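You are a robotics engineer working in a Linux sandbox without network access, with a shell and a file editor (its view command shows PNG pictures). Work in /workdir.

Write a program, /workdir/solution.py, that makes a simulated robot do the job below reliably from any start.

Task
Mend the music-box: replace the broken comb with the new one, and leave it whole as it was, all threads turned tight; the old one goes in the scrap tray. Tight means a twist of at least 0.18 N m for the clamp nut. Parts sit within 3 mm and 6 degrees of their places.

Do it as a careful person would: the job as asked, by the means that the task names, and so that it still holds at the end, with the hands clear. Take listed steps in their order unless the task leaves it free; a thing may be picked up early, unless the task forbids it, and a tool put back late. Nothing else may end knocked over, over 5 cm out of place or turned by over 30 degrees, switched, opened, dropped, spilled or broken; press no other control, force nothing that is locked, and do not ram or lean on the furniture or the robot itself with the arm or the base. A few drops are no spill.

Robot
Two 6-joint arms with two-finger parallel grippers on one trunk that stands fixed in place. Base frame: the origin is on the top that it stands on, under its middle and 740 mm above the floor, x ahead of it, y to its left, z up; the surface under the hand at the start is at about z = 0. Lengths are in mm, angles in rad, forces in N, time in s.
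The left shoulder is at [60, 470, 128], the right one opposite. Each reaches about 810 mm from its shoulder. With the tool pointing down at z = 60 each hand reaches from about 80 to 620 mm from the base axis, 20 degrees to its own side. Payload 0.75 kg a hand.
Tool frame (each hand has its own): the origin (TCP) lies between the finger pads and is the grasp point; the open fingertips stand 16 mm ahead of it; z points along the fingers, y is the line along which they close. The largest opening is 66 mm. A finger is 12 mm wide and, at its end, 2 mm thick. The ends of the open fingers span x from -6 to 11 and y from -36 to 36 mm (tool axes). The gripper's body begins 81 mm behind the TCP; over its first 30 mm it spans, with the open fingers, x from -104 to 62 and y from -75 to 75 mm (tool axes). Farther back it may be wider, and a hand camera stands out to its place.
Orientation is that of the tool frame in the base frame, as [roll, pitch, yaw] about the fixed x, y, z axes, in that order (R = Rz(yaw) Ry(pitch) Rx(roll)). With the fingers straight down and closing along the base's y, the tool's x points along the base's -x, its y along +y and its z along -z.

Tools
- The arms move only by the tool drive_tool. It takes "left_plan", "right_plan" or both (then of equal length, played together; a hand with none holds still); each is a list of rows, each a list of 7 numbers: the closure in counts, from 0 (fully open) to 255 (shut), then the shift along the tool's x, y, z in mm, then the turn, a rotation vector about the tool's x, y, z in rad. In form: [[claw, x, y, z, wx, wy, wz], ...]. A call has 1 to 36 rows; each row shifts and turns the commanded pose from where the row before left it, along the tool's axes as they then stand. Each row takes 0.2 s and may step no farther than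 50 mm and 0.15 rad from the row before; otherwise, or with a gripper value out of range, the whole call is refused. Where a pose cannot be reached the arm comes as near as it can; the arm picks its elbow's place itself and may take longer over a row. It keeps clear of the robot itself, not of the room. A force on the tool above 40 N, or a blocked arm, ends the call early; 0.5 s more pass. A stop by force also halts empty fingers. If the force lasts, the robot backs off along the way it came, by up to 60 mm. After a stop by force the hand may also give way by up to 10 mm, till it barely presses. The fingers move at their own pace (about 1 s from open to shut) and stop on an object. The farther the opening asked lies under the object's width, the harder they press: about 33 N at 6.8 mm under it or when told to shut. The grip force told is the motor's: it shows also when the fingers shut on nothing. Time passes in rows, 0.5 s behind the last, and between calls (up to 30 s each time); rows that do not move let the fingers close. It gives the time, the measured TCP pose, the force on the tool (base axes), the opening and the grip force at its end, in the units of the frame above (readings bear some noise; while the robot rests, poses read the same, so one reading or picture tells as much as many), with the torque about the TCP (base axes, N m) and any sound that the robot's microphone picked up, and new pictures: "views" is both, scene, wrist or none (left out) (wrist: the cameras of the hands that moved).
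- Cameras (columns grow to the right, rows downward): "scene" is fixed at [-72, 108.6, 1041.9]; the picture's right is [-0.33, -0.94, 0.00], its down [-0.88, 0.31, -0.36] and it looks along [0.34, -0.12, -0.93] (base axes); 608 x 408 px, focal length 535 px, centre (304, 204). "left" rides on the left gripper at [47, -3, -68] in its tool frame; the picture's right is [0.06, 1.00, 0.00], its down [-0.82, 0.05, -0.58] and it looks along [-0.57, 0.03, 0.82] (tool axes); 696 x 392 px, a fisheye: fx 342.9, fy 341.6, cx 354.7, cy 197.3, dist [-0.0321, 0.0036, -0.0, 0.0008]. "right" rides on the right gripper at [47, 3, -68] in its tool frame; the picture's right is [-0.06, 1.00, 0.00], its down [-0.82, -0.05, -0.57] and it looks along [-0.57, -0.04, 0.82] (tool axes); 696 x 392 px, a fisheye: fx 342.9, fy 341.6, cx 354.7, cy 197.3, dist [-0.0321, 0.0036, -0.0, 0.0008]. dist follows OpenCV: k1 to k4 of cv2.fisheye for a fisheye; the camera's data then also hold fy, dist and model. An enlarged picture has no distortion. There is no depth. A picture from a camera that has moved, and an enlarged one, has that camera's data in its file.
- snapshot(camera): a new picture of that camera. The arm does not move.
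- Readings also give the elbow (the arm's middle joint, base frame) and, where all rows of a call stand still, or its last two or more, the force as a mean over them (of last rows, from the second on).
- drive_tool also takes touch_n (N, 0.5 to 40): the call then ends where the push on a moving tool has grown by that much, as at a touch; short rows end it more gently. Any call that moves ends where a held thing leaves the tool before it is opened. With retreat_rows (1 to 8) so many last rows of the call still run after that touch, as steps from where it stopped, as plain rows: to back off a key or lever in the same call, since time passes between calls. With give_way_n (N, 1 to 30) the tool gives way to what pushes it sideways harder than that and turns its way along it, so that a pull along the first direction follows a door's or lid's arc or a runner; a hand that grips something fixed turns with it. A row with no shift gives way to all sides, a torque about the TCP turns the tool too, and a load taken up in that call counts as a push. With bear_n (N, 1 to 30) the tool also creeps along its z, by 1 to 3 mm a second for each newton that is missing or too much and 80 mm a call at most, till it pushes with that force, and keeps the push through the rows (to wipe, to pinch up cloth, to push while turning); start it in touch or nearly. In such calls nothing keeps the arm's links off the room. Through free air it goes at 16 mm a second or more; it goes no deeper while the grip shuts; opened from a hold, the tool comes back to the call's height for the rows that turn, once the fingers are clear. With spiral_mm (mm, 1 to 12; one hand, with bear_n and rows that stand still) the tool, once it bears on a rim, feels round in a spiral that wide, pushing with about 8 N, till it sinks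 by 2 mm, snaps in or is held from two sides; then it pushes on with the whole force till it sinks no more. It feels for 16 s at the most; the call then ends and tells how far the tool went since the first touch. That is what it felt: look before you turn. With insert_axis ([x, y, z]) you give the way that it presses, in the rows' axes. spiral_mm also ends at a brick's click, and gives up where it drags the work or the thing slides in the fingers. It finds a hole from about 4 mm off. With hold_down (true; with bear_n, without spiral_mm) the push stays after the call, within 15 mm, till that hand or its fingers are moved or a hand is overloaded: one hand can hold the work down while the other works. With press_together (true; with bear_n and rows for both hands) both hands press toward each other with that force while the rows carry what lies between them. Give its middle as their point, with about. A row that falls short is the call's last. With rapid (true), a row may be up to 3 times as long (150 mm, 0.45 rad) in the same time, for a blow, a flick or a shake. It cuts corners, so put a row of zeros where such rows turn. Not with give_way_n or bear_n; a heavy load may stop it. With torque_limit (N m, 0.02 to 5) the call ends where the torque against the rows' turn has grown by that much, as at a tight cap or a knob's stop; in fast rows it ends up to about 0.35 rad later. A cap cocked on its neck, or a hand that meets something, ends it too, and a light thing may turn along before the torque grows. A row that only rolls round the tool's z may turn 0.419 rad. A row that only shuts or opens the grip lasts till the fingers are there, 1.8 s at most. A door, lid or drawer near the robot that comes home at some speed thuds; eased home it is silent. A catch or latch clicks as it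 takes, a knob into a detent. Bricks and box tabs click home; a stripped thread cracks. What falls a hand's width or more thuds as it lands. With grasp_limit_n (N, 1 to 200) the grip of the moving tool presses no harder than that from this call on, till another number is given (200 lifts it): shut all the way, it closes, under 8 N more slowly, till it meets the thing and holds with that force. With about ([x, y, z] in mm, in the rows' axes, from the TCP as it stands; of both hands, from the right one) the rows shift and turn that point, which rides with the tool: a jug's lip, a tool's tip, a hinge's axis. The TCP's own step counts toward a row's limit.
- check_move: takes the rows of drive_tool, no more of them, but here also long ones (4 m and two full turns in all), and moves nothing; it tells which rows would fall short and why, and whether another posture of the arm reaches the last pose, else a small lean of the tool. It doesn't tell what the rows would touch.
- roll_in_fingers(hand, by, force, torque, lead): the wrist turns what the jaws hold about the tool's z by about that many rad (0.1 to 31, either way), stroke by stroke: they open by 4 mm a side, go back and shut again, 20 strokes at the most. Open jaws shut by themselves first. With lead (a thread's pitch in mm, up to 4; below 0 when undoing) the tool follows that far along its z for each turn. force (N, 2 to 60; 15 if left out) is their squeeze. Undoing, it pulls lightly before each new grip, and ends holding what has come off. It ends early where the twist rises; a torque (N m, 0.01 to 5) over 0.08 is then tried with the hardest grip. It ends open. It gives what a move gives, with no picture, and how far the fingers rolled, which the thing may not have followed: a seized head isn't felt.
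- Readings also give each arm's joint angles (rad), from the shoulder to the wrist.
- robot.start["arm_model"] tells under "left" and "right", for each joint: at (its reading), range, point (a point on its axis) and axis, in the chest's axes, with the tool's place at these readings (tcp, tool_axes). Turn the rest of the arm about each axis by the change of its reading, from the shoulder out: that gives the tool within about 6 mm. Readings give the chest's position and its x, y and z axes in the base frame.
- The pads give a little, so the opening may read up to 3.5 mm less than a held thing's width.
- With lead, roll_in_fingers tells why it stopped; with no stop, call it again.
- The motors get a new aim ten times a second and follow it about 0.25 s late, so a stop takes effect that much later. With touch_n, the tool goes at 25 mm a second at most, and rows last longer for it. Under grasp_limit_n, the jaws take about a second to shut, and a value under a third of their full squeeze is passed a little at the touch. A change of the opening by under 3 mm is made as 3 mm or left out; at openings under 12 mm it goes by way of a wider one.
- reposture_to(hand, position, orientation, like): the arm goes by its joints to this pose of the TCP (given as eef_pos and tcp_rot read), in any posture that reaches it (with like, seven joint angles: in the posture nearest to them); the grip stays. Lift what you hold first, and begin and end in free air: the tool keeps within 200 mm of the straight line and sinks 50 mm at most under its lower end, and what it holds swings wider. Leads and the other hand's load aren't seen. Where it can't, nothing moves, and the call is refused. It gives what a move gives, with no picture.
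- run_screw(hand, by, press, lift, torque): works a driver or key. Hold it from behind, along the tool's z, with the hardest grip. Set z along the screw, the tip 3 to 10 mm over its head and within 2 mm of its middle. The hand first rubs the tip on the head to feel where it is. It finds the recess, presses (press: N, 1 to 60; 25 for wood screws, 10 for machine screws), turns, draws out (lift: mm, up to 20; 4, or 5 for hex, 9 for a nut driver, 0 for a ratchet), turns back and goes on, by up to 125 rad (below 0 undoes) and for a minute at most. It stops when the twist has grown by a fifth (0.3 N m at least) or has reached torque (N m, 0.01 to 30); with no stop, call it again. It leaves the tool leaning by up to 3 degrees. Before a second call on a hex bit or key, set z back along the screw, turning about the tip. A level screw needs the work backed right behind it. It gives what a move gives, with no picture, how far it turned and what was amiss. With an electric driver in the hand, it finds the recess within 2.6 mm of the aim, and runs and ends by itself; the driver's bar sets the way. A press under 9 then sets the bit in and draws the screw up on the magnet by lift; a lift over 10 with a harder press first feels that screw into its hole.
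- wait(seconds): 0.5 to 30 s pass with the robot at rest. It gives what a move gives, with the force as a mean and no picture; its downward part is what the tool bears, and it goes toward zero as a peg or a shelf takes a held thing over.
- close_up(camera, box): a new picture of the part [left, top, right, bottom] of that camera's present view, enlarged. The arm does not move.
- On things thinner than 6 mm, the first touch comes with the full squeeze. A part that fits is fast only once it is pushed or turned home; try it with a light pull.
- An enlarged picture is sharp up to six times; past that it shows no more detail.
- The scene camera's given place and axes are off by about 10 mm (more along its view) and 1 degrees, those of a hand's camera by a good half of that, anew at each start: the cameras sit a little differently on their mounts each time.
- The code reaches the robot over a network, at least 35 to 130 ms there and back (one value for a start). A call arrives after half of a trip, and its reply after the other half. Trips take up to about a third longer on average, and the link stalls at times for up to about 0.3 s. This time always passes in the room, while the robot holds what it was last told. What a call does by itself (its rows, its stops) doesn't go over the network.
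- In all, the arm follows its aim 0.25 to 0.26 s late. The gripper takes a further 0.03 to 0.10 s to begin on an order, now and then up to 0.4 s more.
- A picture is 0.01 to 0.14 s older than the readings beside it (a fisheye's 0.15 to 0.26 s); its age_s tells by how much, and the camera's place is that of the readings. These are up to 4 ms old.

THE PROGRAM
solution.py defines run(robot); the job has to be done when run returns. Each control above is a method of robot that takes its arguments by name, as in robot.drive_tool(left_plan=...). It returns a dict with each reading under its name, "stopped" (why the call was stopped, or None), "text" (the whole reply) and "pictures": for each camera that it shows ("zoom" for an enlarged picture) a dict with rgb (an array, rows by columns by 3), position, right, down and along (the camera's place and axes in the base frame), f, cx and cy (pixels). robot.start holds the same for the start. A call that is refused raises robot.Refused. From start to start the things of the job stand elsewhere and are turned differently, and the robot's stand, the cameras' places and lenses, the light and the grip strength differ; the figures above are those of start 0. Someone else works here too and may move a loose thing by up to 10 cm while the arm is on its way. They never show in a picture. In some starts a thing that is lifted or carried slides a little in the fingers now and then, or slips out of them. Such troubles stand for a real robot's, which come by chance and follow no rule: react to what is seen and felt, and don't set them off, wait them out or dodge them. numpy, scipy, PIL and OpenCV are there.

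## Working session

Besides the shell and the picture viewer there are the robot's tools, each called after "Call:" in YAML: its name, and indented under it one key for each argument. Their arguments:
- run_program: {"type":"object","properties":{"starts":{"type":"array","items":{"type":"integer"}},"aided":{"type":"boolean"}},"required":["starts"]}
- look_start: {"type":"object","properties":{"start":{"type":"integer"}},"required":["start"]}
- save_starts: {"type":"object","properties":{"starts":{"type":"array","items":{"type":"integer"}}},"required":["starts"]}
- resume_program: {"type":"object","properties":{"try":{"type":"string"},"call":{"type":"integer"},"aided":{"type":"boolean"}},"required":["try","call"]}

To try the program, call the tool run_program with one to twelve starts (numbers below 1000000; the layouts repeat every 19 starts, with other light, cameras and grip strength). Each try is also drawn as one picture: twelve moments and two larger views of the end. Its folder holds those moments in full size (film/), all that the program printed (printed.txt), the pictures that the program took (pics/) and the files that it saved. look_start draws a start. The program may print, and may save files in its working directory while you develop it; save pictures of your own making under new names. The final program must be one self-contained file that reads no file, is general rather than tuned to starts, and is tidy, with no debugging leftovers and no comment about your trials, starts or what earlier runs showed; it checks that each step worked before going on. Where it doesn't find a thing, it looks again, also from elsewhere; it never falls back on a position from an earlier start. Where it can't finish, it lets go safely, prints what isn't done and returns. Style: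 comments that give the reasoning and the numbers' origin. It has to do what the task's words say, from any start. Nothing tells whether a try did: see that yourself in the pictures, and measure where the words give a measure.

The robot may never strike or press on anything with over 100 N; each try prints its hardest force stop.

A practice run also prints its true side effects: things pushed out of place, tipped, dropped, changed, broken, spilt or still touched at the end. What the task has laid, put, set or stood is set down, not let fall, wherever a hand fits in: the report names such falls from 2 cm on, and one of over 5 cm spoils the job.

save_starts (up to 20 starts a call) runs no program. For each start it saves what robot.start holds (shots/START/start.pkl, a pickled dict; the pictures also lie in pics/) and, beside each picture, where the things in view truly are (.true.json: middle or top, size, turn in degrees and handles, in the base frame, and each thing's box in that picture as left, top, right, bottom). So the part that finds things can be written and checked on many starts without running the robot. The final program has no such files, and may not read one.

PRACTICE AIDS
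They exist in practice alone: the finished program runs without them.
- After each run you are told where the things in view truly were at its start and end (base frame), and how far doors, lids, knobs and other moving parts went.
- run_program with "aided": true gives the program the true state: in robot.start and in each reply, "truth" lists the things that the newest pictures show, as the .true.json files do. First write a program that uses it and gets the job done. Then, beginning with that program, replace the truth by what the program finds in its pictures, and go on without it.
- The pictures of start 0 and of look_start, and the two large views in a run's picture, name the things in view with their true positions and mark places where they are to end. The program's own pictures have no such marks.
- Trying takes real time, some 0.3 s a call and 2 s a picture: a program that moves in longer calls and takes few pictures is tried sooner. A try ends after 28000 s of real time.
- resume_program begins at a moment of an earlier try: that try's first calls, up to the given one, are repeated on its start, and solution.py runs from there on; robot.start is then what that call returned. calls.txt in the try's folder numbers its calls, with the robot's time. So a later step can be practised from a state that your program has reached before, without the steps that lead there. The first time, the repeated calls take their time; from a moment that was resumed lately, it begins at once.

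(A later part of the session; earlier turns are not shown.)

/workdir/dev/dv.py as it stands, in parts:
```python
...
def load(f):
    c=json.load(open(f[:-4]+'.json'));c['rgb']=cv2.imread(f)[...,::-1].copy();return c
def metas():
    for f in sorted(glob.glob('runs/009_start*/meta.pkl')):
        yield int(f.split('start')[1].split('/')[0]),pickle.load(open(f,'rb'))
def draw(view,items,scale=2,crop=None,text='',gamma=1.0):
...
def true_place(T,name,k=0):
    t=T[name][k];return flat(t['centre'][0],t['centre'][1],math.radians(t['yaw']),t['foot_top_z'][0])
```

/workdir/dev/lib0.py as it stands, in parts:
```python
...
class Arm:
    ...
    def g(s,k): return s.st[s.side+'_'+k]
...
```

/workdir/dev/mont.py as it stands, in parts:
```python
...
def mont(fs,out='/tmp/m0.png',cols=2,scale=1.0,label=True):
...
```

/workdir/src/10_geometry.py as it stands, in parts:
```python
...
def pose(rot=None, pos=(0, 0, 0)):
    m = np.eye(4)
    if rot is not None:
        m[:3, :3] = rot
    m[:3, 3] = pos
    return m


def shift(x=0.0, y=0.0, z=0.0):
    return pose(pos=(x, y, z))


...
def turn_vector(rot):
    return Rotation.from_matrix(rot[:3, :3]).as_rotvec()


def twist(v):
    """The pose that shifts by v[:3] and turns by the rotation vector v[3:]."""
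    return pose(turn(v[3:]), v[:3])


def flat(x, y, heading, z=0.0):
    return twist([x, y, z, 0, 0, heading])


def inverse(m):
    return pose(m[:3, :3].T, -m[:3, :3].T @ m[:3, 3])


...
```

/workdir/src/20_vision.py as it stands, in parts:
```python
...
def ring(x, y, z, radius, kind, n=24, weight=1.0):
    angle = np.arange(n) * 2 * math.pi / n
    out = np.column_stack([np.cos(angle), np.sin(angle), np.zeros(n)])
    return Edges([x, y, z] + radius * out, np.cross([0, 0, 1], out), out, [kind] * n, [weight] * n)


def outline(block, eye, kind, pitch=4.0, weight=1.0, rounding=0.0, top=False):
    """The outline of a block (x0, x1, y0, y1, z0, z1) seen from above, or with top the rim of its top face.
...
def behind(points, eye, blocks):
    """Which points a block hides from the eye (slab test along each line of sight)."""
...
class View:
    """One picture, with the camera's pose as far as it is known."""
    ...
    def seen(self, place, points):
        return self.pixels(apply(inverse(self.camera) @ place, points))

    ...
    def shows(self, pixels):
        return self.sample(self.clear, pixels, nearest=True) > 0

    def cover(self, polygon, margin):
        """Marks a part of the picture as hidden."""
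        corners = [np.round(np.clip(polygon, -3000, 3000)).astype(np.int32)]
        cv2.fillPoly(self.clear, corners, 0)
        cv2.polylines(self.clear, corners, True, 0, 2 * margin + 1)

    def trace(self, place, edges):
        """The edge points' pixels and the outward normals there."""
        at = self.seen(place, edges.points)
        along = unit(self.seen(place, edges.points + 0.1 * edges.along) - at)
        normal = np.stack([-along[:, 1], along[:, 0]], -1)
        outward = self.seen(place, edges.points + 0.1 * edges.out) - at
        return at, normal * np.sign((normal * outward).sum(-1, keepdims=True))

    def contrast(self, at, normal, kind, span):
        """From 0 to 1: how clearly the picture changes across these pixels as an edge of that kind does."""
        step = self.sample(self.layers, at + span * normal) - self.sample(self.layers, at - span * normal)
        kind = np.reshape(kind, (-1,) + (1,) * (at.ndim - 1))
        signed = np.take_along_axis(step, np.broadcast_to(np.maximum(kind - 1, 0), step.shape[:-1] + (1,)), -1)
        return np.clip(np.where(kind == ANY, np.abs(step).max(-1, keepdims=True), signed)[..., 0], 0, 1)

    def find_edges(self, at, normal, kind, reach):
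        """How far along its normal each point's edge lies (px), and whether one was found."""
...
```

View /workdir/start0/pics/000_scene.png

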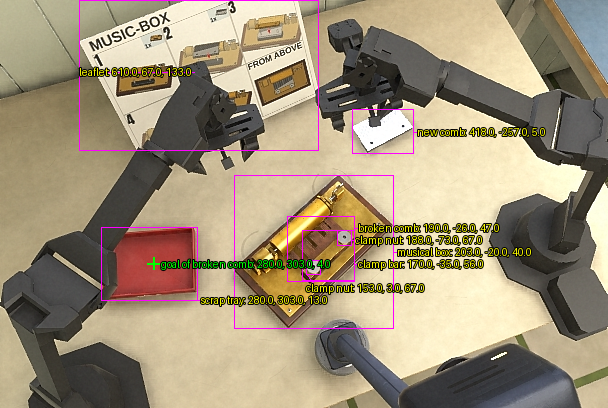

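```bash
cd /workdir; ls runs/009_start8/pics; cat shots/0/pics/*scene.true.json | head -c 3500; cat dev/mont.py; python dev/mont.py 2 1 runs/009_start8/pics/00{5,6,7,8}_right.png
```

```text
000_left.json
000_left.png
000_right.json
000_right.png
000_scene.json
000_scene.png
003_scene.json
003_scene.png
006_right.json
006_right.png
009_right.json
009_right.png
013_right.json
013_right.png
015_right.json
015_right.png
019_right.json
019_right.png
023_right.json
023_right.png
026_right.json
026_right.png
032_left.json
032_left.png
035_left.json
035_left.png
039_left.json
039_left.png
041_left.json
041_left.png
045_left.json
045_left.png
049_left.json
049_left.png
052_left.json
052_left.png
058_right.json
058_right.png
{"time_s": 0.0, "things": [{"name": "musical box", "centre": [203.0, -20.0, 40.0], "size": [300.0, 160.0, 80.0], "yaw": -65.0, "tilt": 0, "foot_top_z": [0.0, 80.0], "box": [234, 175, 393, 328]}, {"name": "new comb", "centre": [418.0, -257.0, 5.0], "size": [120.0, 68.0, 10.0], "yaw": -79.0, "tilt": 0, "foot_top_z": [0.0, 10.0], "box": [352, 109, 413, 153]}, {"name": "clamp bar", "centre": [170.0, -35.0, 56.0], "size": [120.0, 22.0, 8.0], "yaw": -65.0, "tilt": 0, "foot_top_z": [52.0, 60.0], "box": [302, 230, 354, 280]}, {"name": "clamp nut", "centre": [153.0, 3.0, 67.0], "size": [25.0, 25.0, 14.0], "yaw": -65.0, "tilt": 0, "foot_top_z": [60.0, 74.0], "box": [306, 260, 320, 274]}, {"name": "clamp nut", "centre": [188.0, -73.0, 67.0], "size": [25.0, 25.0, 14.0], "yaw": -65.0, "tilt": 0, "foot_top_z": [60.0, 74.0], "box": [337, 230, 351, 245]}, {"name": "broken comb", "centre": [190.0, -26.0, 47.0], "size": [120.0, 68.0, 10.0], "yaw": -65.0, "tilt": 0, "foot_top_z": [42.0, 52.0], "box": [287, 216, 354, 281]}, {"name": "scrap tray inside", "top": [280.0, 303.0, 4.0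], "size": [168.0, 118.0], "yaw": -104.0}, {"name": "scrap tray", "centre": [280.0, 303.0, 13.0], "size": [180.0, 130.0, 25.0], "yaw": -104.0, "tilt": 0, "foot_top_z": [0.0, 25.0], "box": [101, 227, 197, 300]}, {"name": "leaflet", "centre": [610.0, 67.0, 133.0], "size": [420.0, 193.0, 265.0], "yaw": -81.0, "tilt": 0, "foot_top_z": [0.0, 265.0], "box": [79, 0, 318, 150]}]}import cv2,numpy as np,sys
def mont(fs,out='/tmp/m0.png',cols=2,scale=1.0,label=True):
    ims=[]
    for f in fs:
        im=cv2.imread(f) if isinstance(f,str) else f
        if scale!=1: im=cv2.resize(im,None,fx=scale,fy=scale,interpolation=cv2.INTER_AREA if scale<1 else cv2.INTER_CUBIC)
        if label and isinstance(f,str):
            cv2.putText(im,f.split('/')[-1][:-4] if '/pics/' not in f else f.split('/')[-3]+'/'+f.split('/')[-1][:-4],(4,14),0,0.45,(255,0,255),1)
        ims.append(im)
    h=max(i.shape[0] for i in ims);w=max(i.shape[1] for i in ims)
    rows=(len(ims)+cols-1)//cols
    M=np.zeros((rows*h,cols*w,3),np.uint8)
    for k,i in enumerate(ims): M[k//cols*h:k//cols*h+i.shape[0],k%cols*w:k%cols*w+i.shape[1]]=i
    cv2.imwrite(out,M)
if __name__=='__main__':
    mont(sys.argv[3:],cols=int(sys.argv[1]),scale=float(sys.argv[2]))[ WARN:0@0.007] global loadsave.cpp:275 findDecoder imread_('runs/009_start8/pics/005_right.png'): can't open/read file: check file path/integrity
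[ WARN:0@0.015] global loadsave.cpp:275 findDecoder imread_('runs/009_start8/pics/007_right.png'): can't open/read file: check file path/integrity
[ WARN:0@0.015] global loadsave.cpp:275 findDecoder imread_('runs/009_start8/pics/008_right.png'): can't open/read file: check file path/integrity
Traceback (most recent call last):
  File "/workdir/dev/mont.py", line 16, in <module>
    mont(sys.argv[3:],cols=int(sys.argv[1]),scale=float(sys.argv[2]))
    ~~~~^^^^^^^^^^^^^^^^^^^^^^^^^^^^^^^^^^^^^^^^^^^^^^^^^^^^^^^^^^^^^
  File "/workdir/dev/mont.py", line 10, in mont
    h=max(i.shape[0] for i in ims);w=max(i.shape[1] for i in ims)
  File "/workdir/dev/mont.py", line 10, in <genexpr>
    h=max(i.shape[0] for i in ims);w=max(i.shape[1] for i in ims)
          ^^^^^^^
AttributeError: 'NoneType' object has no attribute 'shape'
```

View /tmp/m0.png

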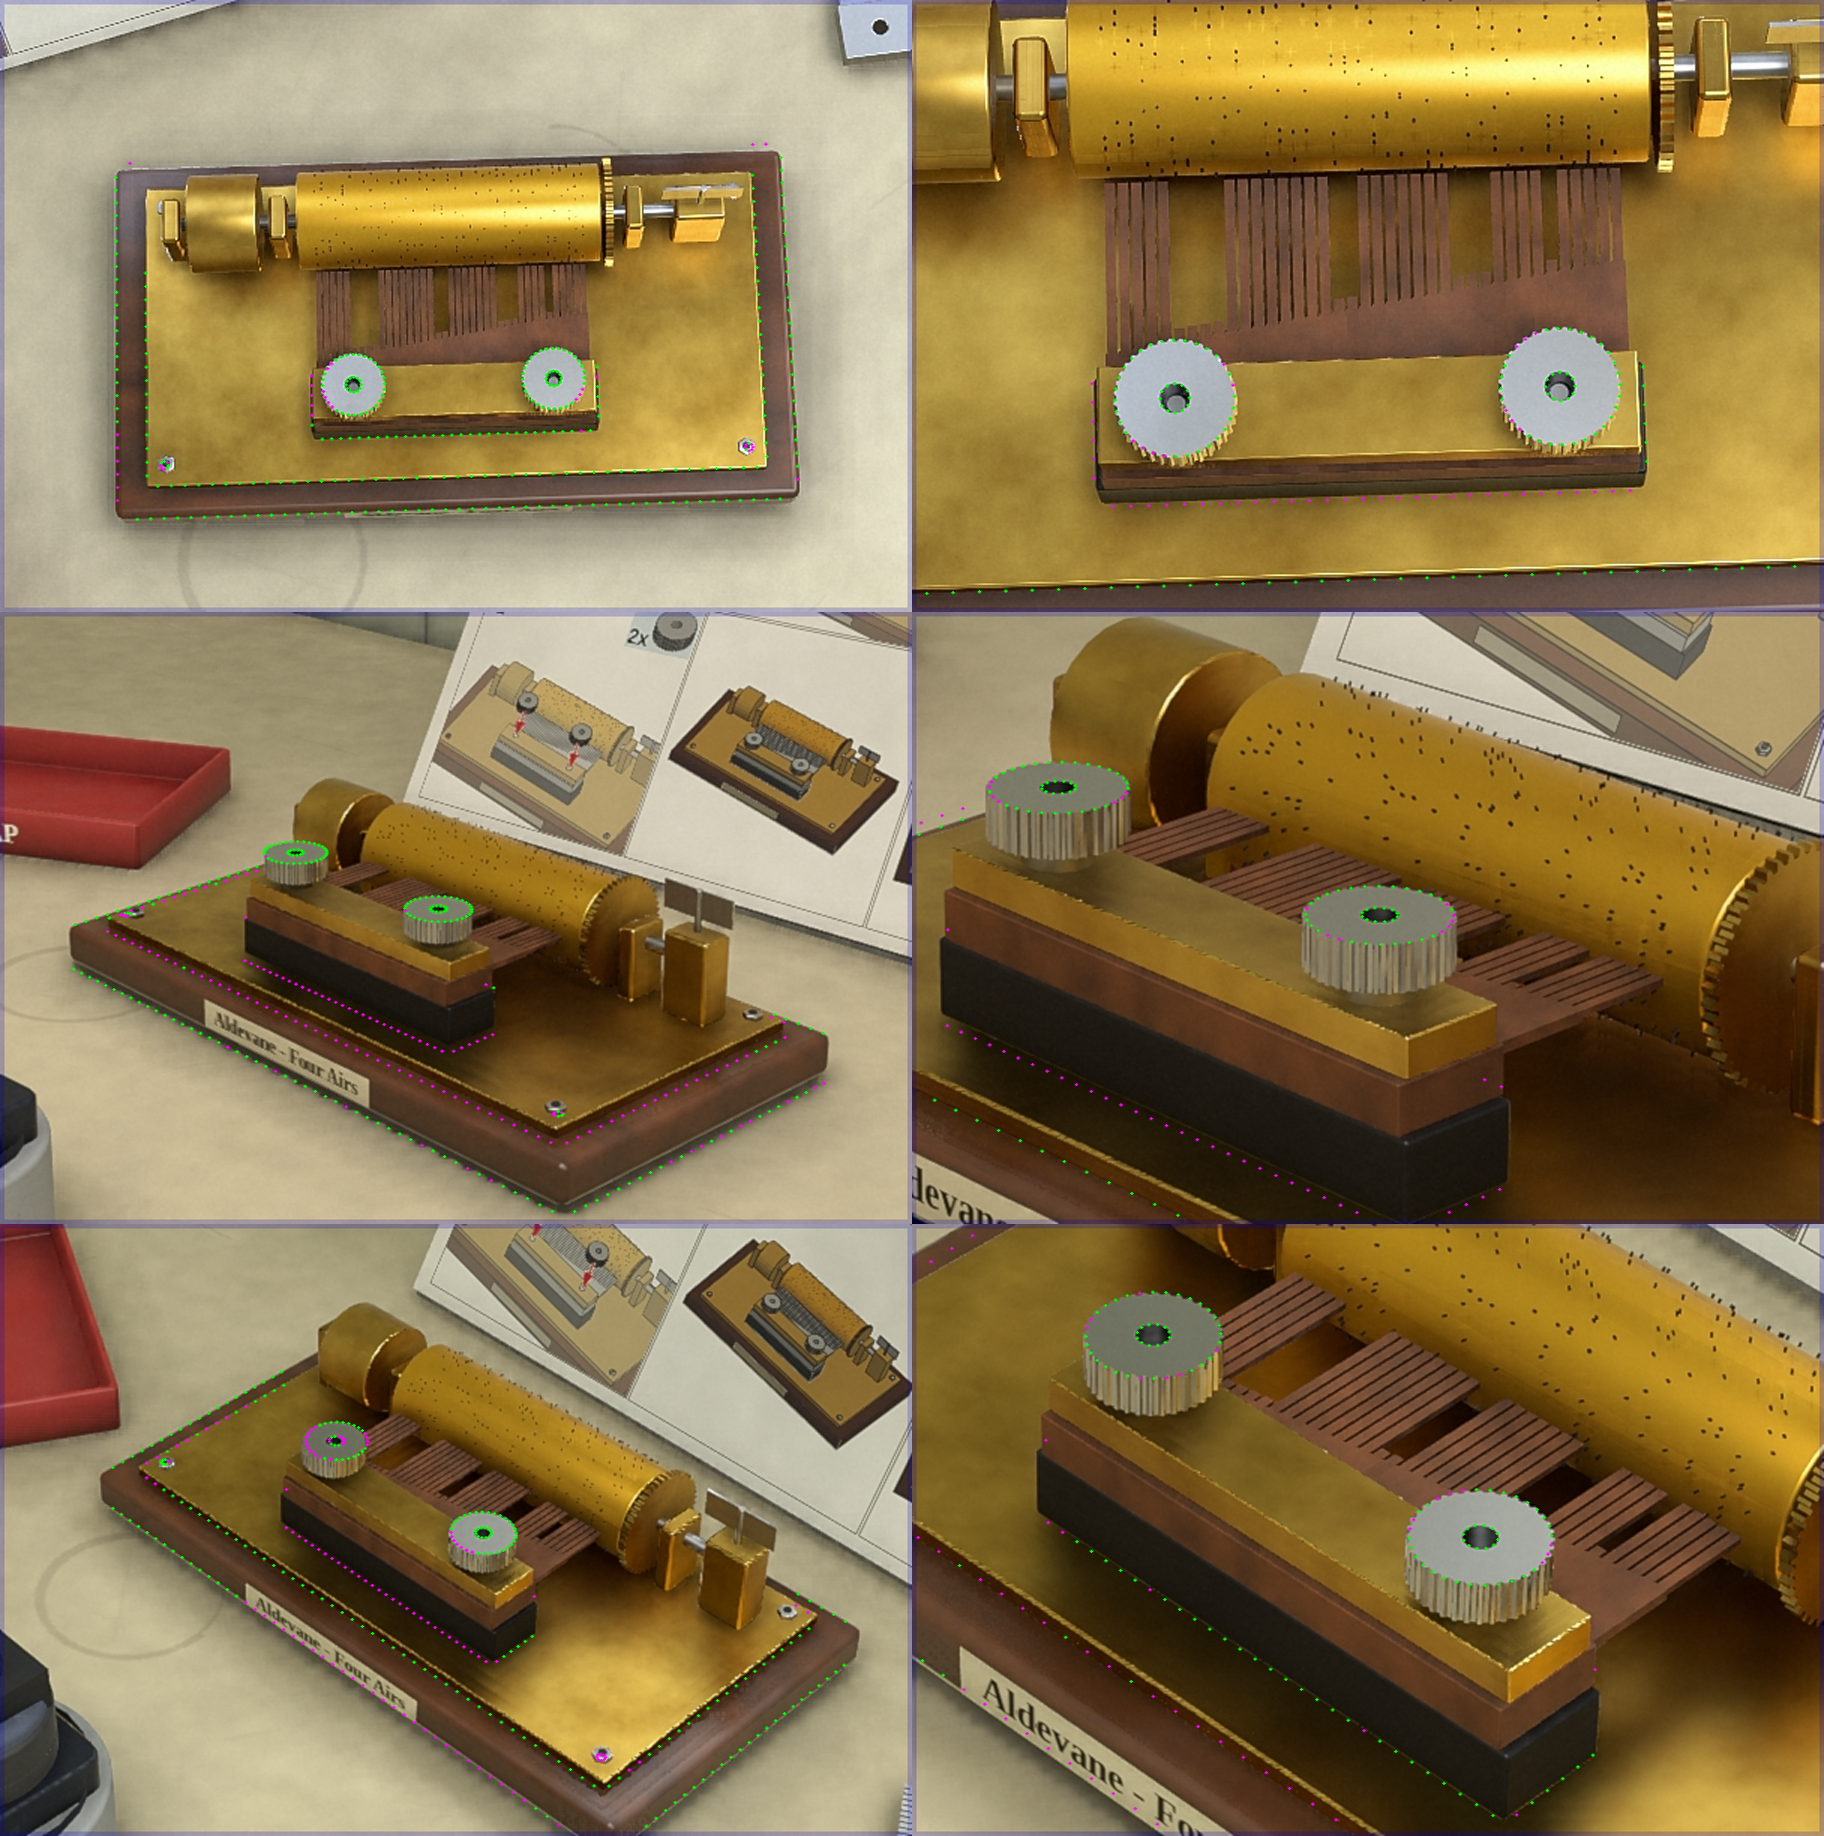

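```bash
cd /workdir; python dev/mont.py 2 1 runs/009_start8/pics/{015,019,023,026}_right.png runs/009_start8/pics/{052_left,058_right}.png
```

```text
(no output)
```

View /tmp/m0.png

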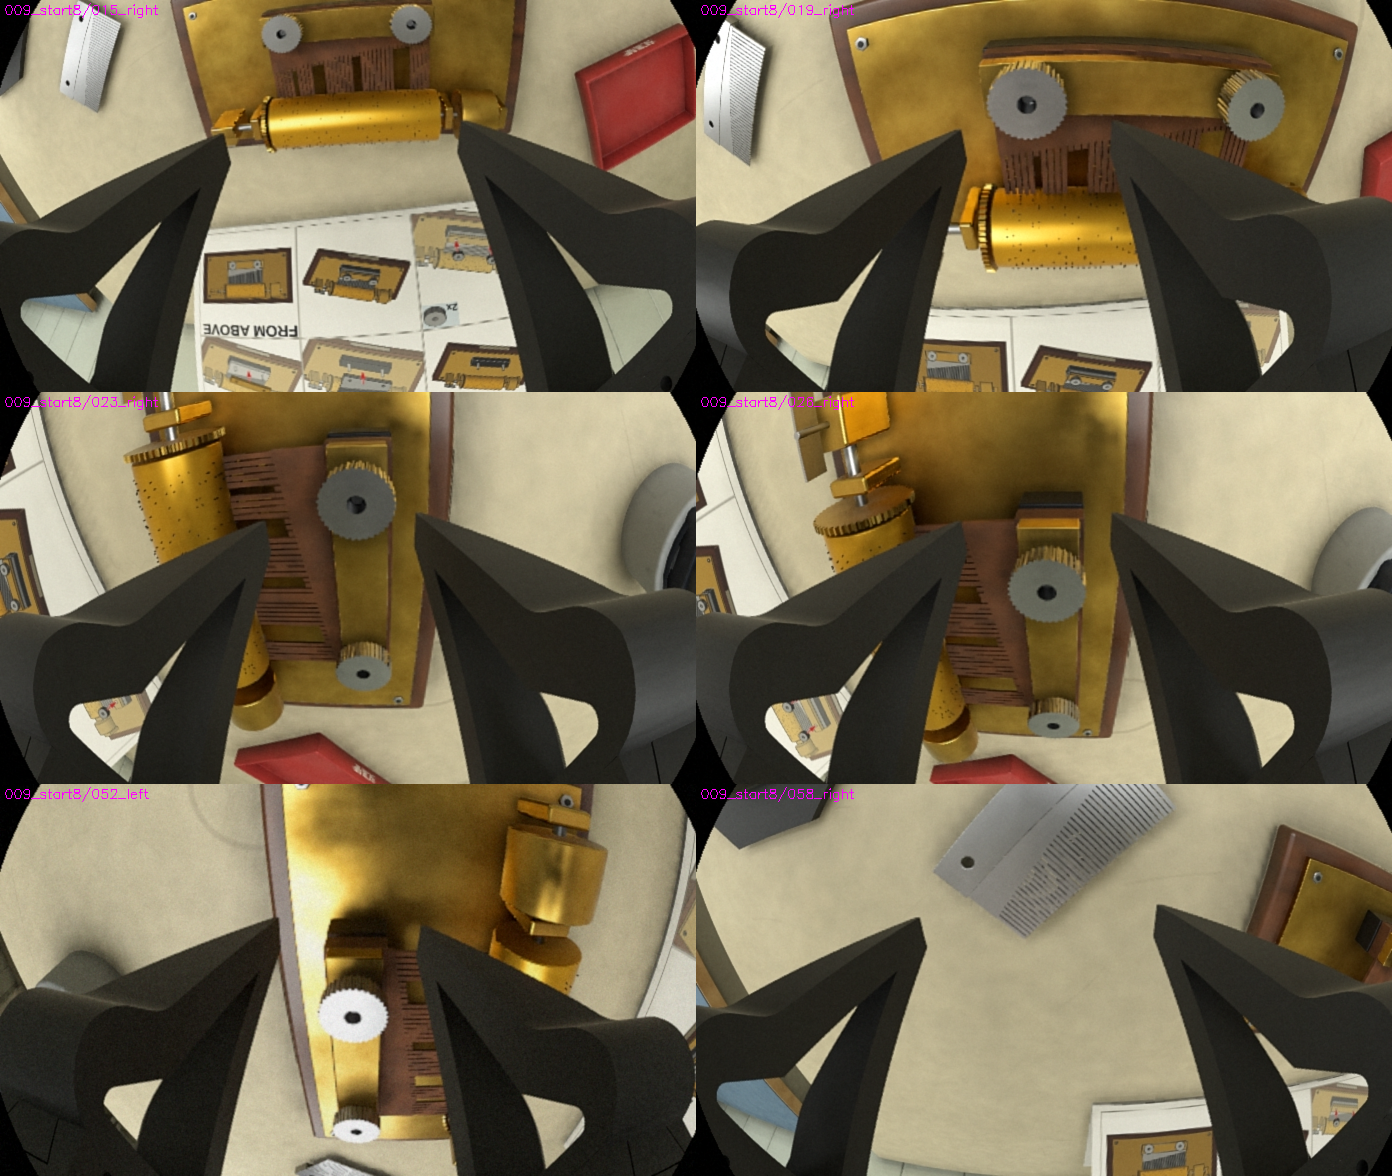

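```bash
cd /workdir; python - <<'E'
import pickle,numpy as np
np.set_printoptions(precision=2,suppress=True,linewidth=200)
V,c=pickle.load(open('dev/fing.pkl','rb'));print(V)
for k,v in c.items():print(k,v[:3],v[3:]*57.3)
m=pickle.load(open('runs/009_start8/meta.pkl','rb'))
print(m[1]['pic'].keys(), {k:v for k,v in m[1]['pic'].items() if k!='rgb'})
st=pickle.load(open('shots/0/start.pkl','rb'));print(st.keys());print(st['text']);print(st['arm_model']['right'])
E
cat runs/009_start8/calls.txt | head -20
```

```text
[[ 13.87  18.14 -20.  ]
 [  6.99   1.45  16.  ]
 [  6.99  -0.12  16.02]
 [ -2.94  -0.15  16.  ]
 [-15.62   3.43 -18.  ]]
(1, 'left') [3.44 1.49 1.11] [-0.02  0.16 -0.55]
(1, 'right') [ 0.7   8.4  -1.71] [-0.07  0.21  0.29]
(11, 'left') [  3.4    0.47 -11.62] [-0.1   0.01  0.34]
(11, 'right') [0.93 2.47 5.26] [-0.11 -0.21 -0.47]
(12, 'left') [  1.3    0.17 -12.82] [-0.32 -0.02 -0.16]
(12, 'right') [ 3.55 -4.43  4.92] [-0.44 -0.3   0.3 ]
(13, 'left') [ 0.37  3.78 13.83] [-0.59 -0.09 -0.33]
(13, 'right') [ 0.16 -4.35 -6.11] [-0.06 -0.08  0.49]
(14, 'left') [ 1.11  4.36 -0.95] [ 0.08 -0.1  -0.15]
(14, 'right') [-0.18 -2.66  8.44] [-0.56 -0.42  0.33]
(18, 'left') [-2.9   1.73 -2.9 ] [-0.42  0.36  0.32]
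(18, 'right') [ 4.05  0.44 -1.81] [-0.05 -0.28  0.18]
(3, 'left') [-4.86  6.28 -3.19] [-0.3   0.08  0.19]
(3, 'right') [-1.8   3.48 -1.09] [-0.53 -0.14 -0.58]
(8, 'left') [ 1.4   1.79 -1.16] [ 0.27  0.18 -0.08]
(8, 'right') [4.07 2.76 3.46] [-0.73 -0.01 -0.47]
dict_keys(['position', 'right', 'down', 'along', 'f', 'cx', 'cy', 'fy', 'dist', 'model', 'age_s', 'rgb']) {'position': array([ 332.8, -327.9,  316.2]), 'right': array([0.06, 1.  , 0.  ]), 'down': array([ 0.82, -0.05,  0.56]), 'along': array([ 0.56, -0.03, -0.83]), 'f': 342.9, 'cx': 354.7, 'cy': 197.3, 'fy': 341.6, 'dist': array([-0.03,  0.  , -0.  ,  0.  ]), 'model': 'fisheye', 'age_s': 0.165}
dict_keys(['stopped', 'text', 'time', 'left_eef_pos', 'left_tcp_rot', 'left_force', 'left_wrist_torque', 'left_finger_gap', 'left_grasp_force', 'left_joint angles', 'left_elbow', 'right_eef_pos', 'right_tcp_rot', 'right_force', 'right_wrist_torque', 'right_finger_gap', 'right_grasp_force', 'right_joint angles', 'right_elbow', 'chest position', 'chest axes', 'pictures', 'arm_model'])
time: 0.0
left_eef_pos: [335.5, 108.1, 246.9]
left_tcp_rot: [3.127, -0.011, 3.138]
left_force: [-0.5, -0.1, -0.3]
left_wrist_torque: [-0.02, 0.0, -0.01]
left_finger_gap: 66.0
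left_grasp_force: 0.0
left_joint angles: [0.92, 0.374, 0.0, 0.993, 0.0, 1.792, 0.915]
left_elbow: [159.8, 339.0, 386.2]
right_eef_pos: [324.8, -136.8, 259.3]
right_tcp_rot: [-3.133, -0.007, -3.135]
right_force: [-0.6, -0.7, 0.4]
right_wrist_torque: [-0.06, 0.03, 0.03]
right_finger_gap: 66.0
right_grasp_force: 0.1
right_joint angles: [0.899, 0.255, 0.0, 1.129, 0.0, 1.77, 0.892]
right_elbow: [143.2, -366.1, 403.0]
chest position: [-0.1, 0.1, 128.0]
chest axes: [[1.0, 0.0004, 0.0], [-0.0004, 1.0, 0.0], [0.0, 0.0, 1.0]]
{'at': [0.89919, 0.25464, 0.0, 1.12993, 0.00052, 1.76941, 0.89256], 'range': [[-3.05433, 3.05433], [-1.81514, 1.22173], [0.0, 0.0], [0.03491, 3.10669], [-3.05433, 3.05433], [-1.8326, 2.19911], [-3.05433, 3.05433]], 'point': [[60.0, -470.0, -48.0], [60.0, -470.0, 0.0], [60.0, -470.0, 0.0], [142.9, -365.7, 275.4], [265.2, -211.9, 312.4], [326.4, -134.9, 330.9], [325.5, -135.9, 226.2]], 'axis': [[0.0, 0.0, 1.0], [-0.7828, 0.6223, 0.0], [0.0, 0.0, 0.0], [-0.7828, 0.6223, 0.0], [0.6115, 0.7693, 0.1852], [-0.7829, 0.6222, 0.0005], [-0.0081, -0.0093, -0.9999]], 'slides': [False, False, False, False, False, False, False], 'tcp': [324.8, -136.8, 131.2], 'tool_axes': [[-1.0, -0.0059, 0.0074], [-0.006, 0.9999, -0.0093], [-0.0073, -0.0093, -0.9999]]}
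1 2.0 s drive_tool
2 4.0 s drive_tool
3 4.1 s snapshot
4 4.9 s drive_tool
5 6.0 s wait
6 6.1 s snapshot
7 7.3 s drive_tool
8 8.4 s wait
9 8.5 s snapshot
10 9.7 s drive_tool
11 10.8 s wait
12 10.9 s snapshot
13 13.9 s drive_tool
14 14.1 s snapshot
15 15.7 s drive_tool
16 16.5 s drive_tool
17 16.6 s snapshot
18 20.0 s drive_tool
19 20.8 s drive_tool
20 20.9 s snapshot
```

```bash
cd /workdir; cat > dev/box2.py <<'E'
exec(open('dev/dv.py').read())
from scipy.optimize import least_squares
FV,MT=pickle.load(open('dev/fing.pkl','rb'))
def nominal(side):
    s=1 if side=='right' else -1
    return pose(Rotation.from_matrix(np.column_stack([[-.06*s,.9982,0],[-.817,-.049*s,-.5745],[-.5735,-.035*s,.8185]])).as_matrix(),[47,2.8*s,-68.1])
def wrist(s,x):
    tool=pose(x['R'],x['p']);M=nominal(x['side'])@twist(MT[s,x['side']])
    v=View(x['pic'],tool@M)
    for sg in(1,-1):
        u=v.seen(tool,(FV+[0,x['gap']/2,0])*[1,sg,1])
        far=348+sg*400
        v.cover(np.array([u[0],u[1],u[2],u[3],u[4],u[4]+(u[4]-u[3])*2,[far,500],[far,u[0][1]-8],u[0]+[sg*40,-8]]),3)
    return v,tool
D0=dict(wx=150,wy=80,wz=22,wz0=1,wr=2.5,px=136,py=68,pz0=22,pz=26,sx=128,sy=60,sz=29,sr=1.7,bx=61,by0=-50,by1=-22,nr=13,hr=3.2,nx=42,ny=-36,nz=74,rx=60,ry=11,rz=60,cx=60,cy=-49,cz=42)
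def mk(D):
    def model(eye):
        e=outline((-D['wx'],D['wx'],-D['wy'],D['wy'],D['wz0'],D['wz']),eye,LIGHTER,6,rounding=D['wr'])
        e+=outline((-D['px'],D['px'],-D['py'],D['py'],D['pz0'],D['pz']),eye,LESS_YELLOW,6)
        for s in(1,-1):
            e+=ring(s*D['sx'],-D['sy'],D['sz'],D['sr'],LIGHTER,8)
        e+=outline((-D['bx'],D['bx'],D['by0'],D['by1'],D['pz'],42),eye,WARMER,4)
        for s in(1,-1):
            e+=ring(s*D['nx'],D['ny'],D['nz'],D['nr'],WARMER,32)+ring(s*D['nx'],D['ny'],D['nz'],D['hr'],LIGHTER,12)
        e+=outline((-D['rx'],D['rx'],-36-D['ry'],-36+D['ry'],52,D['rz']),eye,LESS_YELLOW,4)
        return e
    return model
OCC=[(-130,126,18,68,27,78),(-59,59,-48.5,19,43,51.5),(-59,59,-46,-26,52,59),(31,53,-47,-25,61,73),(-53,-31,-47,-25,61,73),(-59,59,-48,-24,27,41)]
def vis(D):
    def model(eye):
        e=mk(D)(eye);return e[~behind(e.points,eye,OCC)]
    return model
def search(view,model,guess,reach,step,span=3):
    e=model(view.eye(guess));g=np.arange(-reach,reach+.01,step);out=[]
    _,n=view.trace(guess,e)
    d=np.array([(x,y,0) for x in g for y in g])
    at=view.seen(guess,e.points[:,None]+d[None])
    sh=view.shows(at);sc=(view.contrast(at,n[:,None],e.kind,span)*sh*e.weight[:,None]).sum(0)/((sh*e.weight[:,None]).sum(0)+20)
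    res=[]
    for k in np.argsort(-sc):
        if all(np.linalg.norm(d[k]-r)>2.5*step for r in res):res.append(d[k])
        if len(res)==3:break
    return [guess@shift(*r) for r in res]
if __name__=='__main__':
    import time
    views=[]
    for s,m in metas():
        for x in m:
            if x['tag'] not in('high','nut','nut90','end'):continue
            v,tool=wrist(s,x);g=true_place(x['truth'],'musical box');best=None;t=time.time()
            for dz in(-8,0,8):
              for dy in(-.04,0,.04):
                g2=shift(0,0,dz)@g@flat(0,0,dy)
                for c in search(v,vis(D0),g2,24,1.5,3)[:2]:
                    f=fit(v,vis(D0),g,[20,20,20,.06,.06,.06],(10,6,4,3,2),c)
                    if best is None or f.share>best.share:best=f
            a=inverse(g)@best.place
            print(s,x['side'],x['tag'],round(best.share,2),best.count,a[:3,3],turn_vector(a)*57.3,best.spread*[1,1,1,57.3,57.3,57.3],round(time.time()-t,1),flush=True);views.append([s,x,best.place,best.share])
    pickle.dump(views,open('/tmp/wviews.pkl','wb'))
E
time python dev/box2.py
```

```text
1 right high 0.89 59 [-26.94   4.49   7.33] [ 0.78  2.63 -6.51] [0.21 0.35 0.38 0.35 0.2  0.13] 0.7
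1 right nut 0.67 173 [-9.45 -2.94  3.76] [ 1.12  3.45 -5.5 ] [0.08 0.11 0.16 0.11 0.07 0.05] 0.8
1 right nut90 0.78 195 [-9.65 -4.25  6.31] [ 1.19  2.35 -5.77] [0.2  0.12 0.27 0.11 0.08 0.05] 0.8
1 right end 0.73 184 [-8.83 -1.73  7.63] [ 1.28  2.57 -5.47] [0.22 0.11 0.23 0.1  0.07 0.05] 0.8
1 left high 0.69 219 [ 5.74  4.41 -2.43] [ 0.96 -0.41 -1.97] [0.08 0.17 0.22 0.17 0.07 0.07] 0.8
1 left nut 0.64 201 [4.   1.97 0.55] [ 1.15  0.2  -2.05] [0.12 0.08 0.2  0.09 0.07 0.04] 0.8
1 left nut90 0.62 165 [4.88 0.82 1.72] [ 0.97  0.18 -1.94] [0.19 0.12 0.24 0.12 0.07 0.06] 0.8
1 left end 0.57 149 [5.95 0.29 0.97] [ 1.39 -0.44 -2.11] [0.34 0.12 0.29 0.12 0.1  0.05] 0.8
11 right high 0.76 268 [ 5.28 22.45 -1.78] [ 2.73 -4.17  0.48] [0.08 0.09 0.2  0.11 0.07 0.05] 0.8
11 right nut 0.69 223 [ 1.92 11.69 -1.37] [ 3.69 -3.81  2.28] [0.07 0.08 0.15 0.1  0.06 0.04] 0.8
11 right nut90 0.76 207 [ 0.39 10.28 -2.92] [ 3.49 -3.79  2.01] [0.25 0.1  0.26 0.11 0.1  0.05] 0.8
11 right end 0.82 218 [ 1.79  7.17 -4.62] [ 3.59 -4.85  2.56] [0.27 0.09 0.23 0.1  0.08 0.04] 0.8
11 left high 0.81 172 [ 10.78 -23.78   0.72] [-4.06 -1.84 -0.3 ] [0.09 0.35 0.21 0.29 0.07 0.1 ] 0.8
11 left nut 0.77 241 [  1.1  -14.23  -1.92] [-3.71 -1.06  1.55] [0.06 0.08 0.13 0.1  0.04 0.04] 0.8
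11 left nut90 0.75 184 [  1.94 -14.89   0.97] [-3.15 -0.48  1.52] [0.22 0.11 0.27 0.1  0.08 0.05] 0.8
11 left end 0.78 178 [  1.64 -13.5    0.81] [-3.12 -0.85  1.85] [0.34 0.12 0.29 0.1  0.11 0.05] 0.8
12 right high 0.76 249 [-4.21 15.33 -2.05] [3.42 0.06 1.92] [0.08 0.14 0.22 0.15 0.07 0.06] 0.9
12 right nut 0.71 237 [-4.42  8.59 -1.31] [2.93 0.11 3.22] [0.07 0.06 0.14 0.08 0.04 0.03] 0.8
12 right nut90 0.82 219 [-5.23  7.37  1.78] [ 3.72 -0.4   3.27] [0.18 0.09 0.21 0.1  0.07 0.04] 0.8
12 right end 0.72 193 [-5.67  4.84  1.4 ] [ 3.88 -0.07  3.55] [0.23 0.09 0.21 0.09 0.07 0.04] 0.8
12 left high 0.71 253 [12.64 15.92 -0.05] [ 2.99  0.3  -2.41] [0.08 0.1  0.23 0.11 0.08 0.05] 0.8
12 left nut 0.69 230 [8.5  9.06 5.11] [ 4.21  0.96 -3.23] [0.13 0.06 0.22 0.09 0.07 0.04] 0.8
12 left nut90 0.68 187 [9.58 7.64 4.25] [ 3.87  0.87 -3.34] [0.21 0.11 0.26 0.11 0.07 0.06] 0.8
12 left end 0.68 199 [11.31  4.68  1.98] [ 3.68  0.14 -3.59] [0.16 0.09 0.16 0.1  0.08 0.05] 0.8
13 right high 0.69 189 [-3.02 -9.08 -2.16] [-0.24  0.65 -1.96] [0.09 0.23 0.23 0.21 0.08 0.09] 0.8
13 right nut 0.75 264 [ 0.72 -2.59 -0.46] [-0.84  0.69 -1.9 ] [0.06 0.06 0.13 0.08 0.04 0.03] 0.9
13 right nut90 0.8 204 [-0.53 -3.74  1.93] [-0.17  0.13 -1.96] [0.18 0.11 0.23 0.1  0.07 0.05] 0.8
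13 right end 0.74 189 [-0.27 -2.41  2.33] [-0.04  0.45 -2.05] [0.24 0.1  0.22 0.09 0.08 0.04] 0.8
13 left high 0.72 174 [-11.22  -2.69  -3.51] [-1.25  1.43 -1.5 ] [0.09 0.23 0.22 0.2  0.07 0.09] 0.8
13 left nut 0.63 165 [-9.66 -2.31 -1.76] [-1.15  0.78 -1.59] [0.06 0.1  0.14 0.11 0.06 0.04] 0.9
13 left nut90 0.61 157 [-10.7   -3.31  -0.9 ] [-0.85  2.13 -1.24] [0.14 0.11 0.2  0.1  0.06 0.05] 0.8
13 left end 0.54 137 [-9.47 -3.69 -1.99] [-0.89  1.89 -1.25] [0.22 0.12 0.22 0.11 0.07 0.06] 0.8
14 right high 0.72 254 [-3.79 20.24 -6.32] [ 3.4  -2.    0.42] [0.08 0.11 0.22 0.13 0.07 0.05] 0.9
14 right nut 0.66 220 [-0.98 12.25 -3.53] [ 4.02 -1.48  1.53] [0.07 0.07 0.14 0.08 0.06 0.04] 0.9
14 right nut90 0.74 198 [-1.51 11.27 -1.21] [ 4.83 -2.55  1.6 ] [0.22 0.09 0.24 0.09 0.08 0.04] 0.8
14 right end 0.79 208 [-1.37  8.81 -2.92] [ 4.52 -2.34  1.7 ] [0.24 0.09 0.2  0.09 0.08 0.04] 0.8
14 left high 0.94 34 [ -7.85  -0.   -19.37] [4.25 3.24 2.97] [ 0.64 20.    1.77  0.86  1.23  0.44] 0.7
14 left nut 0.67 201 [-0.22 17.53 -2.1 ] [5.37 0.33 1.26] [0.07 0.09 0.17 0.1  0.07 0.04] 0.8
14 left nut90 0.73 196 [-0.03 16.9  -0.19] [5.8  1.02 1.26] [0.22 0.1  0.26 0.1  0.09 0.05] 0.8
14 left end 0.69 191 [ 0.08 16.85  0.24] [6.02 0.9  0.51] [0.31 0.1  0.29 0.1  0.09 0.04] 0.9
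18 right high 0.77 228 [-8.98  0.7  -0.38] [ 0.22  1.56 -2.33] [0.08 0.15 0.2  0.16 0.07 0.06] 0.9
18 right nut 0.74 235 [-5.72  2.75  2.18] [ 0.34  1.72 -2.72] [0.06 0.08 0.14 0.1  0.04 0.04] 0.8
18 right nut90 0.88 233 [-7.06  2.64  5.39] [ 1.25  1.29 -2.7 ] [0.19 0.09 0.24 0.1  0.07 0.04] 0.8
18 right end 0.81 211 [-5.93  3.6   6.58] [ 1.71  1.7  -2.81] [0.23 0.09 0.21 0.09 0.08 0.04] 0.9
18 left high 0.85 164 [ 6.28 -6.63  3.95] [-2.48 -1.34  1.64] [0.09 0.32 0.22 0.27 0.07 0.09] 0.9
18 left nut 0.78 237 [-3.87 -3.07 -4.87] [-2.38 -0.18  3.19] [0.07 0.08 0.13 0.1  0.05 0.04] 0.9
18 left nut90 0.79 202 [-2.34 -4.96  1.55] [-2.06 -0.3   2.95] [0.19 0.1  0.24 0.1  0.08 0.05] 0.8
18 left end 0.73 193 [-3.35 -2.27 -0.29] [-1.99 -0.34  3.47] [0.28 0.1  0.26 0.1  0.09 0.04] 0.8
3 right high 0.83 251 [33.49 10.55 -4.68] [ 0.31 -5.56  3.5 ] [0.08 0.15 0.2  0.15 0.07 0.07] 0.9
3 right nut 0.8 238 [25.36  7.46 -5.95] [ 0.63 -5.03  4.53] [0.08 0.08 0.17 0.09 0.07 0.04] 0.8
3 right nut90 0.76 193 [23.19  5.42 -4.84] [ 0.62 -6.01  4.71] [0.19 0.1  0.24 0.11 0.08 0.05] 0.8
3 right end 0.73 193 [22.74  2.9  -8.51] [ 0.41 -5.83  4.59] [0.22 0.09 0.22 0.1  0.07 0.04] 0.8
3 left high 1.0 44 [-10.63   1.38  -5.48] [-0.54  3.49  1.74] [0.68 2.29 2.43 0.9  0.91 0.56] 0.7
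3 left nut 0.94 67 [-10.72   2.53  -5.58] [-1.28  2.31  1.31] [0.22 0.53 0.32 0.54 0.14 0.24] 0.7
3 left nut90 0.78 182 [-10.14   4.63  -5.1 ] [-0.76  2.08  0.96] [0.11 0.22 0.26 0.19 0.08 0.08] 0.8
3 left end 0.78 155 [-9.03  6.64 -2.63] [0.14 2.32 1.07] [0.17 0.16 0.19 0.13 0.07 0.08] 0.8
8 right high 0.77 175 [  0.72 -12.59  -3.47] [-3.01  0.71  1.29] [0.09 0.27 0.21 0.24 0.07 0.09] 0.8
8 right nut 0.72 200 [ 2.   -4.98  0.23] [-2.36  1.35 -0.5 ] [0.07 0.09 0.15 0.1  0.06 0.04] 0.8
8 right nut90 0.81 202 [ 1.97 -6.22  0.79] [-2.03  0.26 -0.64] [0.17 0.11 0.22 0.11 0.07 0.05] 0.8
8 right end 0.79 206 [ 2.78 -4.41  1.31] [-1.88  0.33 -0.98] [0.2  0.09 0.2  0.09 0.07 0.04] 0.8
8 left high 0.74 245 [11.51 15.34 -3.75] [ 3.79 -0.51  6.24] [0.08 0.13 0.2  0.14 0.07 0.06] 0.8
8 left nut 0.7 230 [ 5.8  12.72  2.38] [5.01 0.26 5.13] [0.13 0.08 0.2  0.1  0.07 0.04] 0.8
8 left nut90 0.76 189 [ 7.43 10.93  1.71] [4.42 0.01 4.6 ] [0.2  0.11 0.25 0.1  0.07 0.05] 0.8
8 left end 0.71 177 [ 7.85 11.9   1.86] [ 4.49 -0.46  4.68] [0.31 0.11 0.27 0.1  0.09 0.05] 0.8
real	0m53.072s
user	0m52.598s
sys	0m2.730s
```

```bash
cd /workdir; cat > dev/ba.py <<'E'
def bundle(views,vis,D,free,reaches=(3,2,1.5,1.5),doubt=(20,20,20,.06,.06,.06),verbose=True):
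    """views: [view,place]; Gauss-Newton over dims 'free' and places"""
    nud=np.diag([.01]*3+[1e-4]*3);nf=len(free)
    for reach in reaches:
        H=np.eye(nf)*.05;g=np.zeros(nf);keep=[];tot=0;good=0;ss=[]
        for item in views:
            v,p=item[:2];eye=v.eye(p);mk,occ=vis(item) if callable(vis) and vis.__code__.co_argcount==1 else vis
            e0=mk(D)(eye);sel=~behind(e0.points,eye,occ)&v.shows(v.seen(p,e0.points));e=e0[sel]
            if len(e)<10:keep.append(None);continue
            at,n=v.trace(p,e);off,fd=v.find_edges(at,n,e.kind,reach)
            Jp=np.stack([((v.seen(p@twist(k),e.points)-at)*n).sum(1)/k.sum() for k in nud],1)
            Jd=[]
            for k in free:
                D1=dict(D);D1[k]+=1e-4;e1=mk(D1)(eye)
                Jd.append(((v.seen(p,e1.points[sel])-at)*n).sum(1)/1e-4 if len(e1)==len(e0) else np.zeros(len(e)))
            Jd=np.array(Jd).T
            w=fd*e.weight/(1+(off/(.35*reach))**2)**2
            A=Jp.T@(w[:,None]*Jp)+np.diag(np.array(doubt)**-2.)*.5;B=Jp.T@(w[:,None]*Jd);b=Jp.T@(w*off)
            H+=Jd.T@(w[:,None]*Jd)-B.T@np.linalg.solve(A,B);g+=Jd.T@(w*off)-B.T@np.linalg.solve(A,b)
            keep.append((A,B,b));tot+=len(e);good+=(fd&(abs(off)<1)).sum();ss+=list(abs(off[fd]))
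        d=np.linalg.solve(H,g)
        for k,x in zip(free,d):D[k]+=x
        for item,k in zip(views,keep):
            if k:item[1]=item[1]@twist(np.linalg.solve(k[0],k[2]-k[1]@d))
        if verbose:print(reach,round(good/tot,3),round(np.median(ss),3),{k:round(float(D[k]),2) for k in free})
    return D
E
cat > dev/box3.py <<'E'
__name__='x'
exec(open('dev/box2.py').read());exec(open('dev/ba.py').read())
views=[[wrist(s,x)[0],p] for s,x,p,sh in pickle.load(open('/tmp/wviews.pkl','rb')) if x['tag']!='high' and (s,x['side'])!=(3,'left')]
sv=[[View(c),p] for c,p,g in pickle.load(open('/tmp/views.pkl','rb'))]
D=dict(D0)
free=[k for k in D if k not in('nx','ny','nz','cx','cy','cz')]
D=bundle(views+sv,(mk,OCC),D,free,(5,4,3,3,2,2,2,1.5,1.5,1.5))
mont([draw(v,[(vis(D),p)],1.3) for v,p in sv[2:6]+views[:4]],cols=2)
E
python dev/box3.py
```

```text
5 0.687 0.485 {'wx': 149.69, 'wy': 79.68, 'wz': 20.84, 'wz0': 1.56, 'wr': 2.5, 'px': 134.93, 'py': 67.4, 'pz0': 21.91, 'pz': 26.24, 'sx': 126.75, 'sy': 58.62, 'sz': 28.76, 'sr': 1.49, 'bx': 61.61, 'by0': -49.45, 'by1': -22.0, 'nr': 13.09, 'hr': 3.16, 'rx': 59.98, 'ry': 11.01, 'rz': 59.49}
4 0.779 0.341 {'wx': 149.4, 'wy': 79.52, 'wz': 20.59, 'wz0': 1.54, 'wr': 2.54, 'px': 134.45, 'py': 67.19, 'pz0': 21.87, 'pz': 26.33, 'sx': 126.28, 'sy': 58.23, 'sz': 28.69, 'sr': 1.55, 'bx': 61.84, 'by0': -49.25, 'by1': -22.25, 'nr': 13.11, 'hr': 3.16, 'rx': 59.96, 'ry': 10.98, 'rz': 59.57}
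3 0.816 0.284 {'wx': 149.34, 'wy': 79.42, 'wz': 20.64, 'wz0': 1.32, 'wr': 2.72, 'px': 134.37, 'py': 67.09, 'pz0': 21.86, 'pz': 26.3, 'sx': 126.12, 'sy': 58.12, 'sz': 28.74, 'sr': 1.57, 'bx': 61.87, 'by0': -49.13, 'by1': -22.35, 'nr': 13.12, 'hr': 3.16, 'rx': 59.95, 'ry': 10.97, 'rz': 59.62}
3 0.825 0.263 {'wx': 149.33, 'wy': 79.37, 'wz': 20.72, 'wz0': 1.06, 'wr': 2.92, 'px': 134.35, 'py': 67.04, 'pz0': 21.8, 'pz': 26.27, 'sx': 126.02, 'sy': 58.08, 'sz': 28.8, 'sr': 1.58, 'bx': 61.86, 'by0': -49.07, 'by1': -22.45, 'nr': 13.12, 'hr': 3.16, 'rx': 59.94, 'ry': 10.96, 'rz': 59.64}
2 0.832 0.245 {'wx': 149.31, 'wy': 79.35, 'wz': 20.87, 'wz0': 0.91, 'wr': 3.16, 'px': 134.34, 'py': 67.02, 'pz0': 21.86, 'pz': 26.23, 'sx': 125.91, 'sy': 58.07, 'sz': 28.89, 'sr': 1.58, 'bx': 61.83, 'by0': -49.03, 'by1': -22.51, 'nr': 13.12, 'hr': 3.16, 'rx': 59.93, 'ry': 10.96, 'rz': 59.65}
2 0.831 0.236 {'wx': 149.31, 'wy': 79.34, 'wz': 20.97, 'wz0': 0.8, 'wr': 3.34, 'px': 134.34, 'py': 67.0, 'pz0': 21.9, 'pz': 26.2, 'sx': 125.85, 'sy': 58.06, 'sz': 28.94, 'sr': 1.59, 'bx': 61.81, 'by0': -49.01, 'by1': -22.54, 'nr': 13.12, 'hr': 3.16, 'rx': 59.91, 'ry': 10.96, 'rz': 59.65}
2 0.833 0.231 {'wx': 149.3, 'wy': 79.33, 'wz': 21.01, 'wz0': 0.7, 'wr': 3.42, 'px': 134.34, 'py': 66.99, 'pz0': 21.92, 'pz': 26.18, 'sx': 125.82, 'sy': 58.06, 'sz': 28.97, 'sr': 1.59, 'bx': 61.79, 'by0': -48.99, 'by1': -22.56, 'nr': 13.11, 'hr': 3.16, 'rx': 59.91, 'ry': 10.96, 'rz': 59.66}
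1.5 0.837 0.224 {'wx': 149.29, 'wy': 79.32, 'wz': 21.1, 'wz0': 0.59, 'wr': 3.55, 'px': 134.34, 'py': 66.99, 'pz0': 21.94, 'pz': 26.17, 'sx': 125.78, 'sy': 58.06, 'sz': 29.01, 'sr': 1.59, 'bx': 61.78, 'by0': -48.98, 'by1': -22.57, 'nr': 13.11, 'hr': 3.16, 'rx': 59.9, 'ry': 10.96, 'rz': 59.66}
1.5 0.837 0.219 {'wx': 149.28, 'wy': 79.31, 'wz': 21.16, 'wz0': 0.48, 'wr': 3.64, 'px': 134.34, 'py': 66.98, 'pz0': 21.95, 'pz': 26.16, 'sx': 125.75, 'sy': 58.06, 'sz': 29.04, 'sr': 1.59, 'bx': 61.76, 'by0': -48.98, 'by1': -22.58, 'nr': 13.11, 'hr': 3.16, 'rx': 59.89, 'ry': 10.96, 'rz': 59.66}
1.5 0.836 0.218 {'wx': 149.27, 'wy': 79.31, 'wz': 21.2, 'wz0': 0.41, 'wr': 3.7, 'px': 134.33, 'py': 66.98, 'pz0': 21.96, 'pz': 26.16, 'sx': 125.74, 'sy': 58.06, 'sz': 29.05, 'sr': 1.59, 'bx': 61.76, 'by0': -48.97, 'by1': -22.59, 'nr': 13.11, 'hr': 3.16, 'rx': 59.89, 'ry': 10.96, 'rz': 59.65}
```

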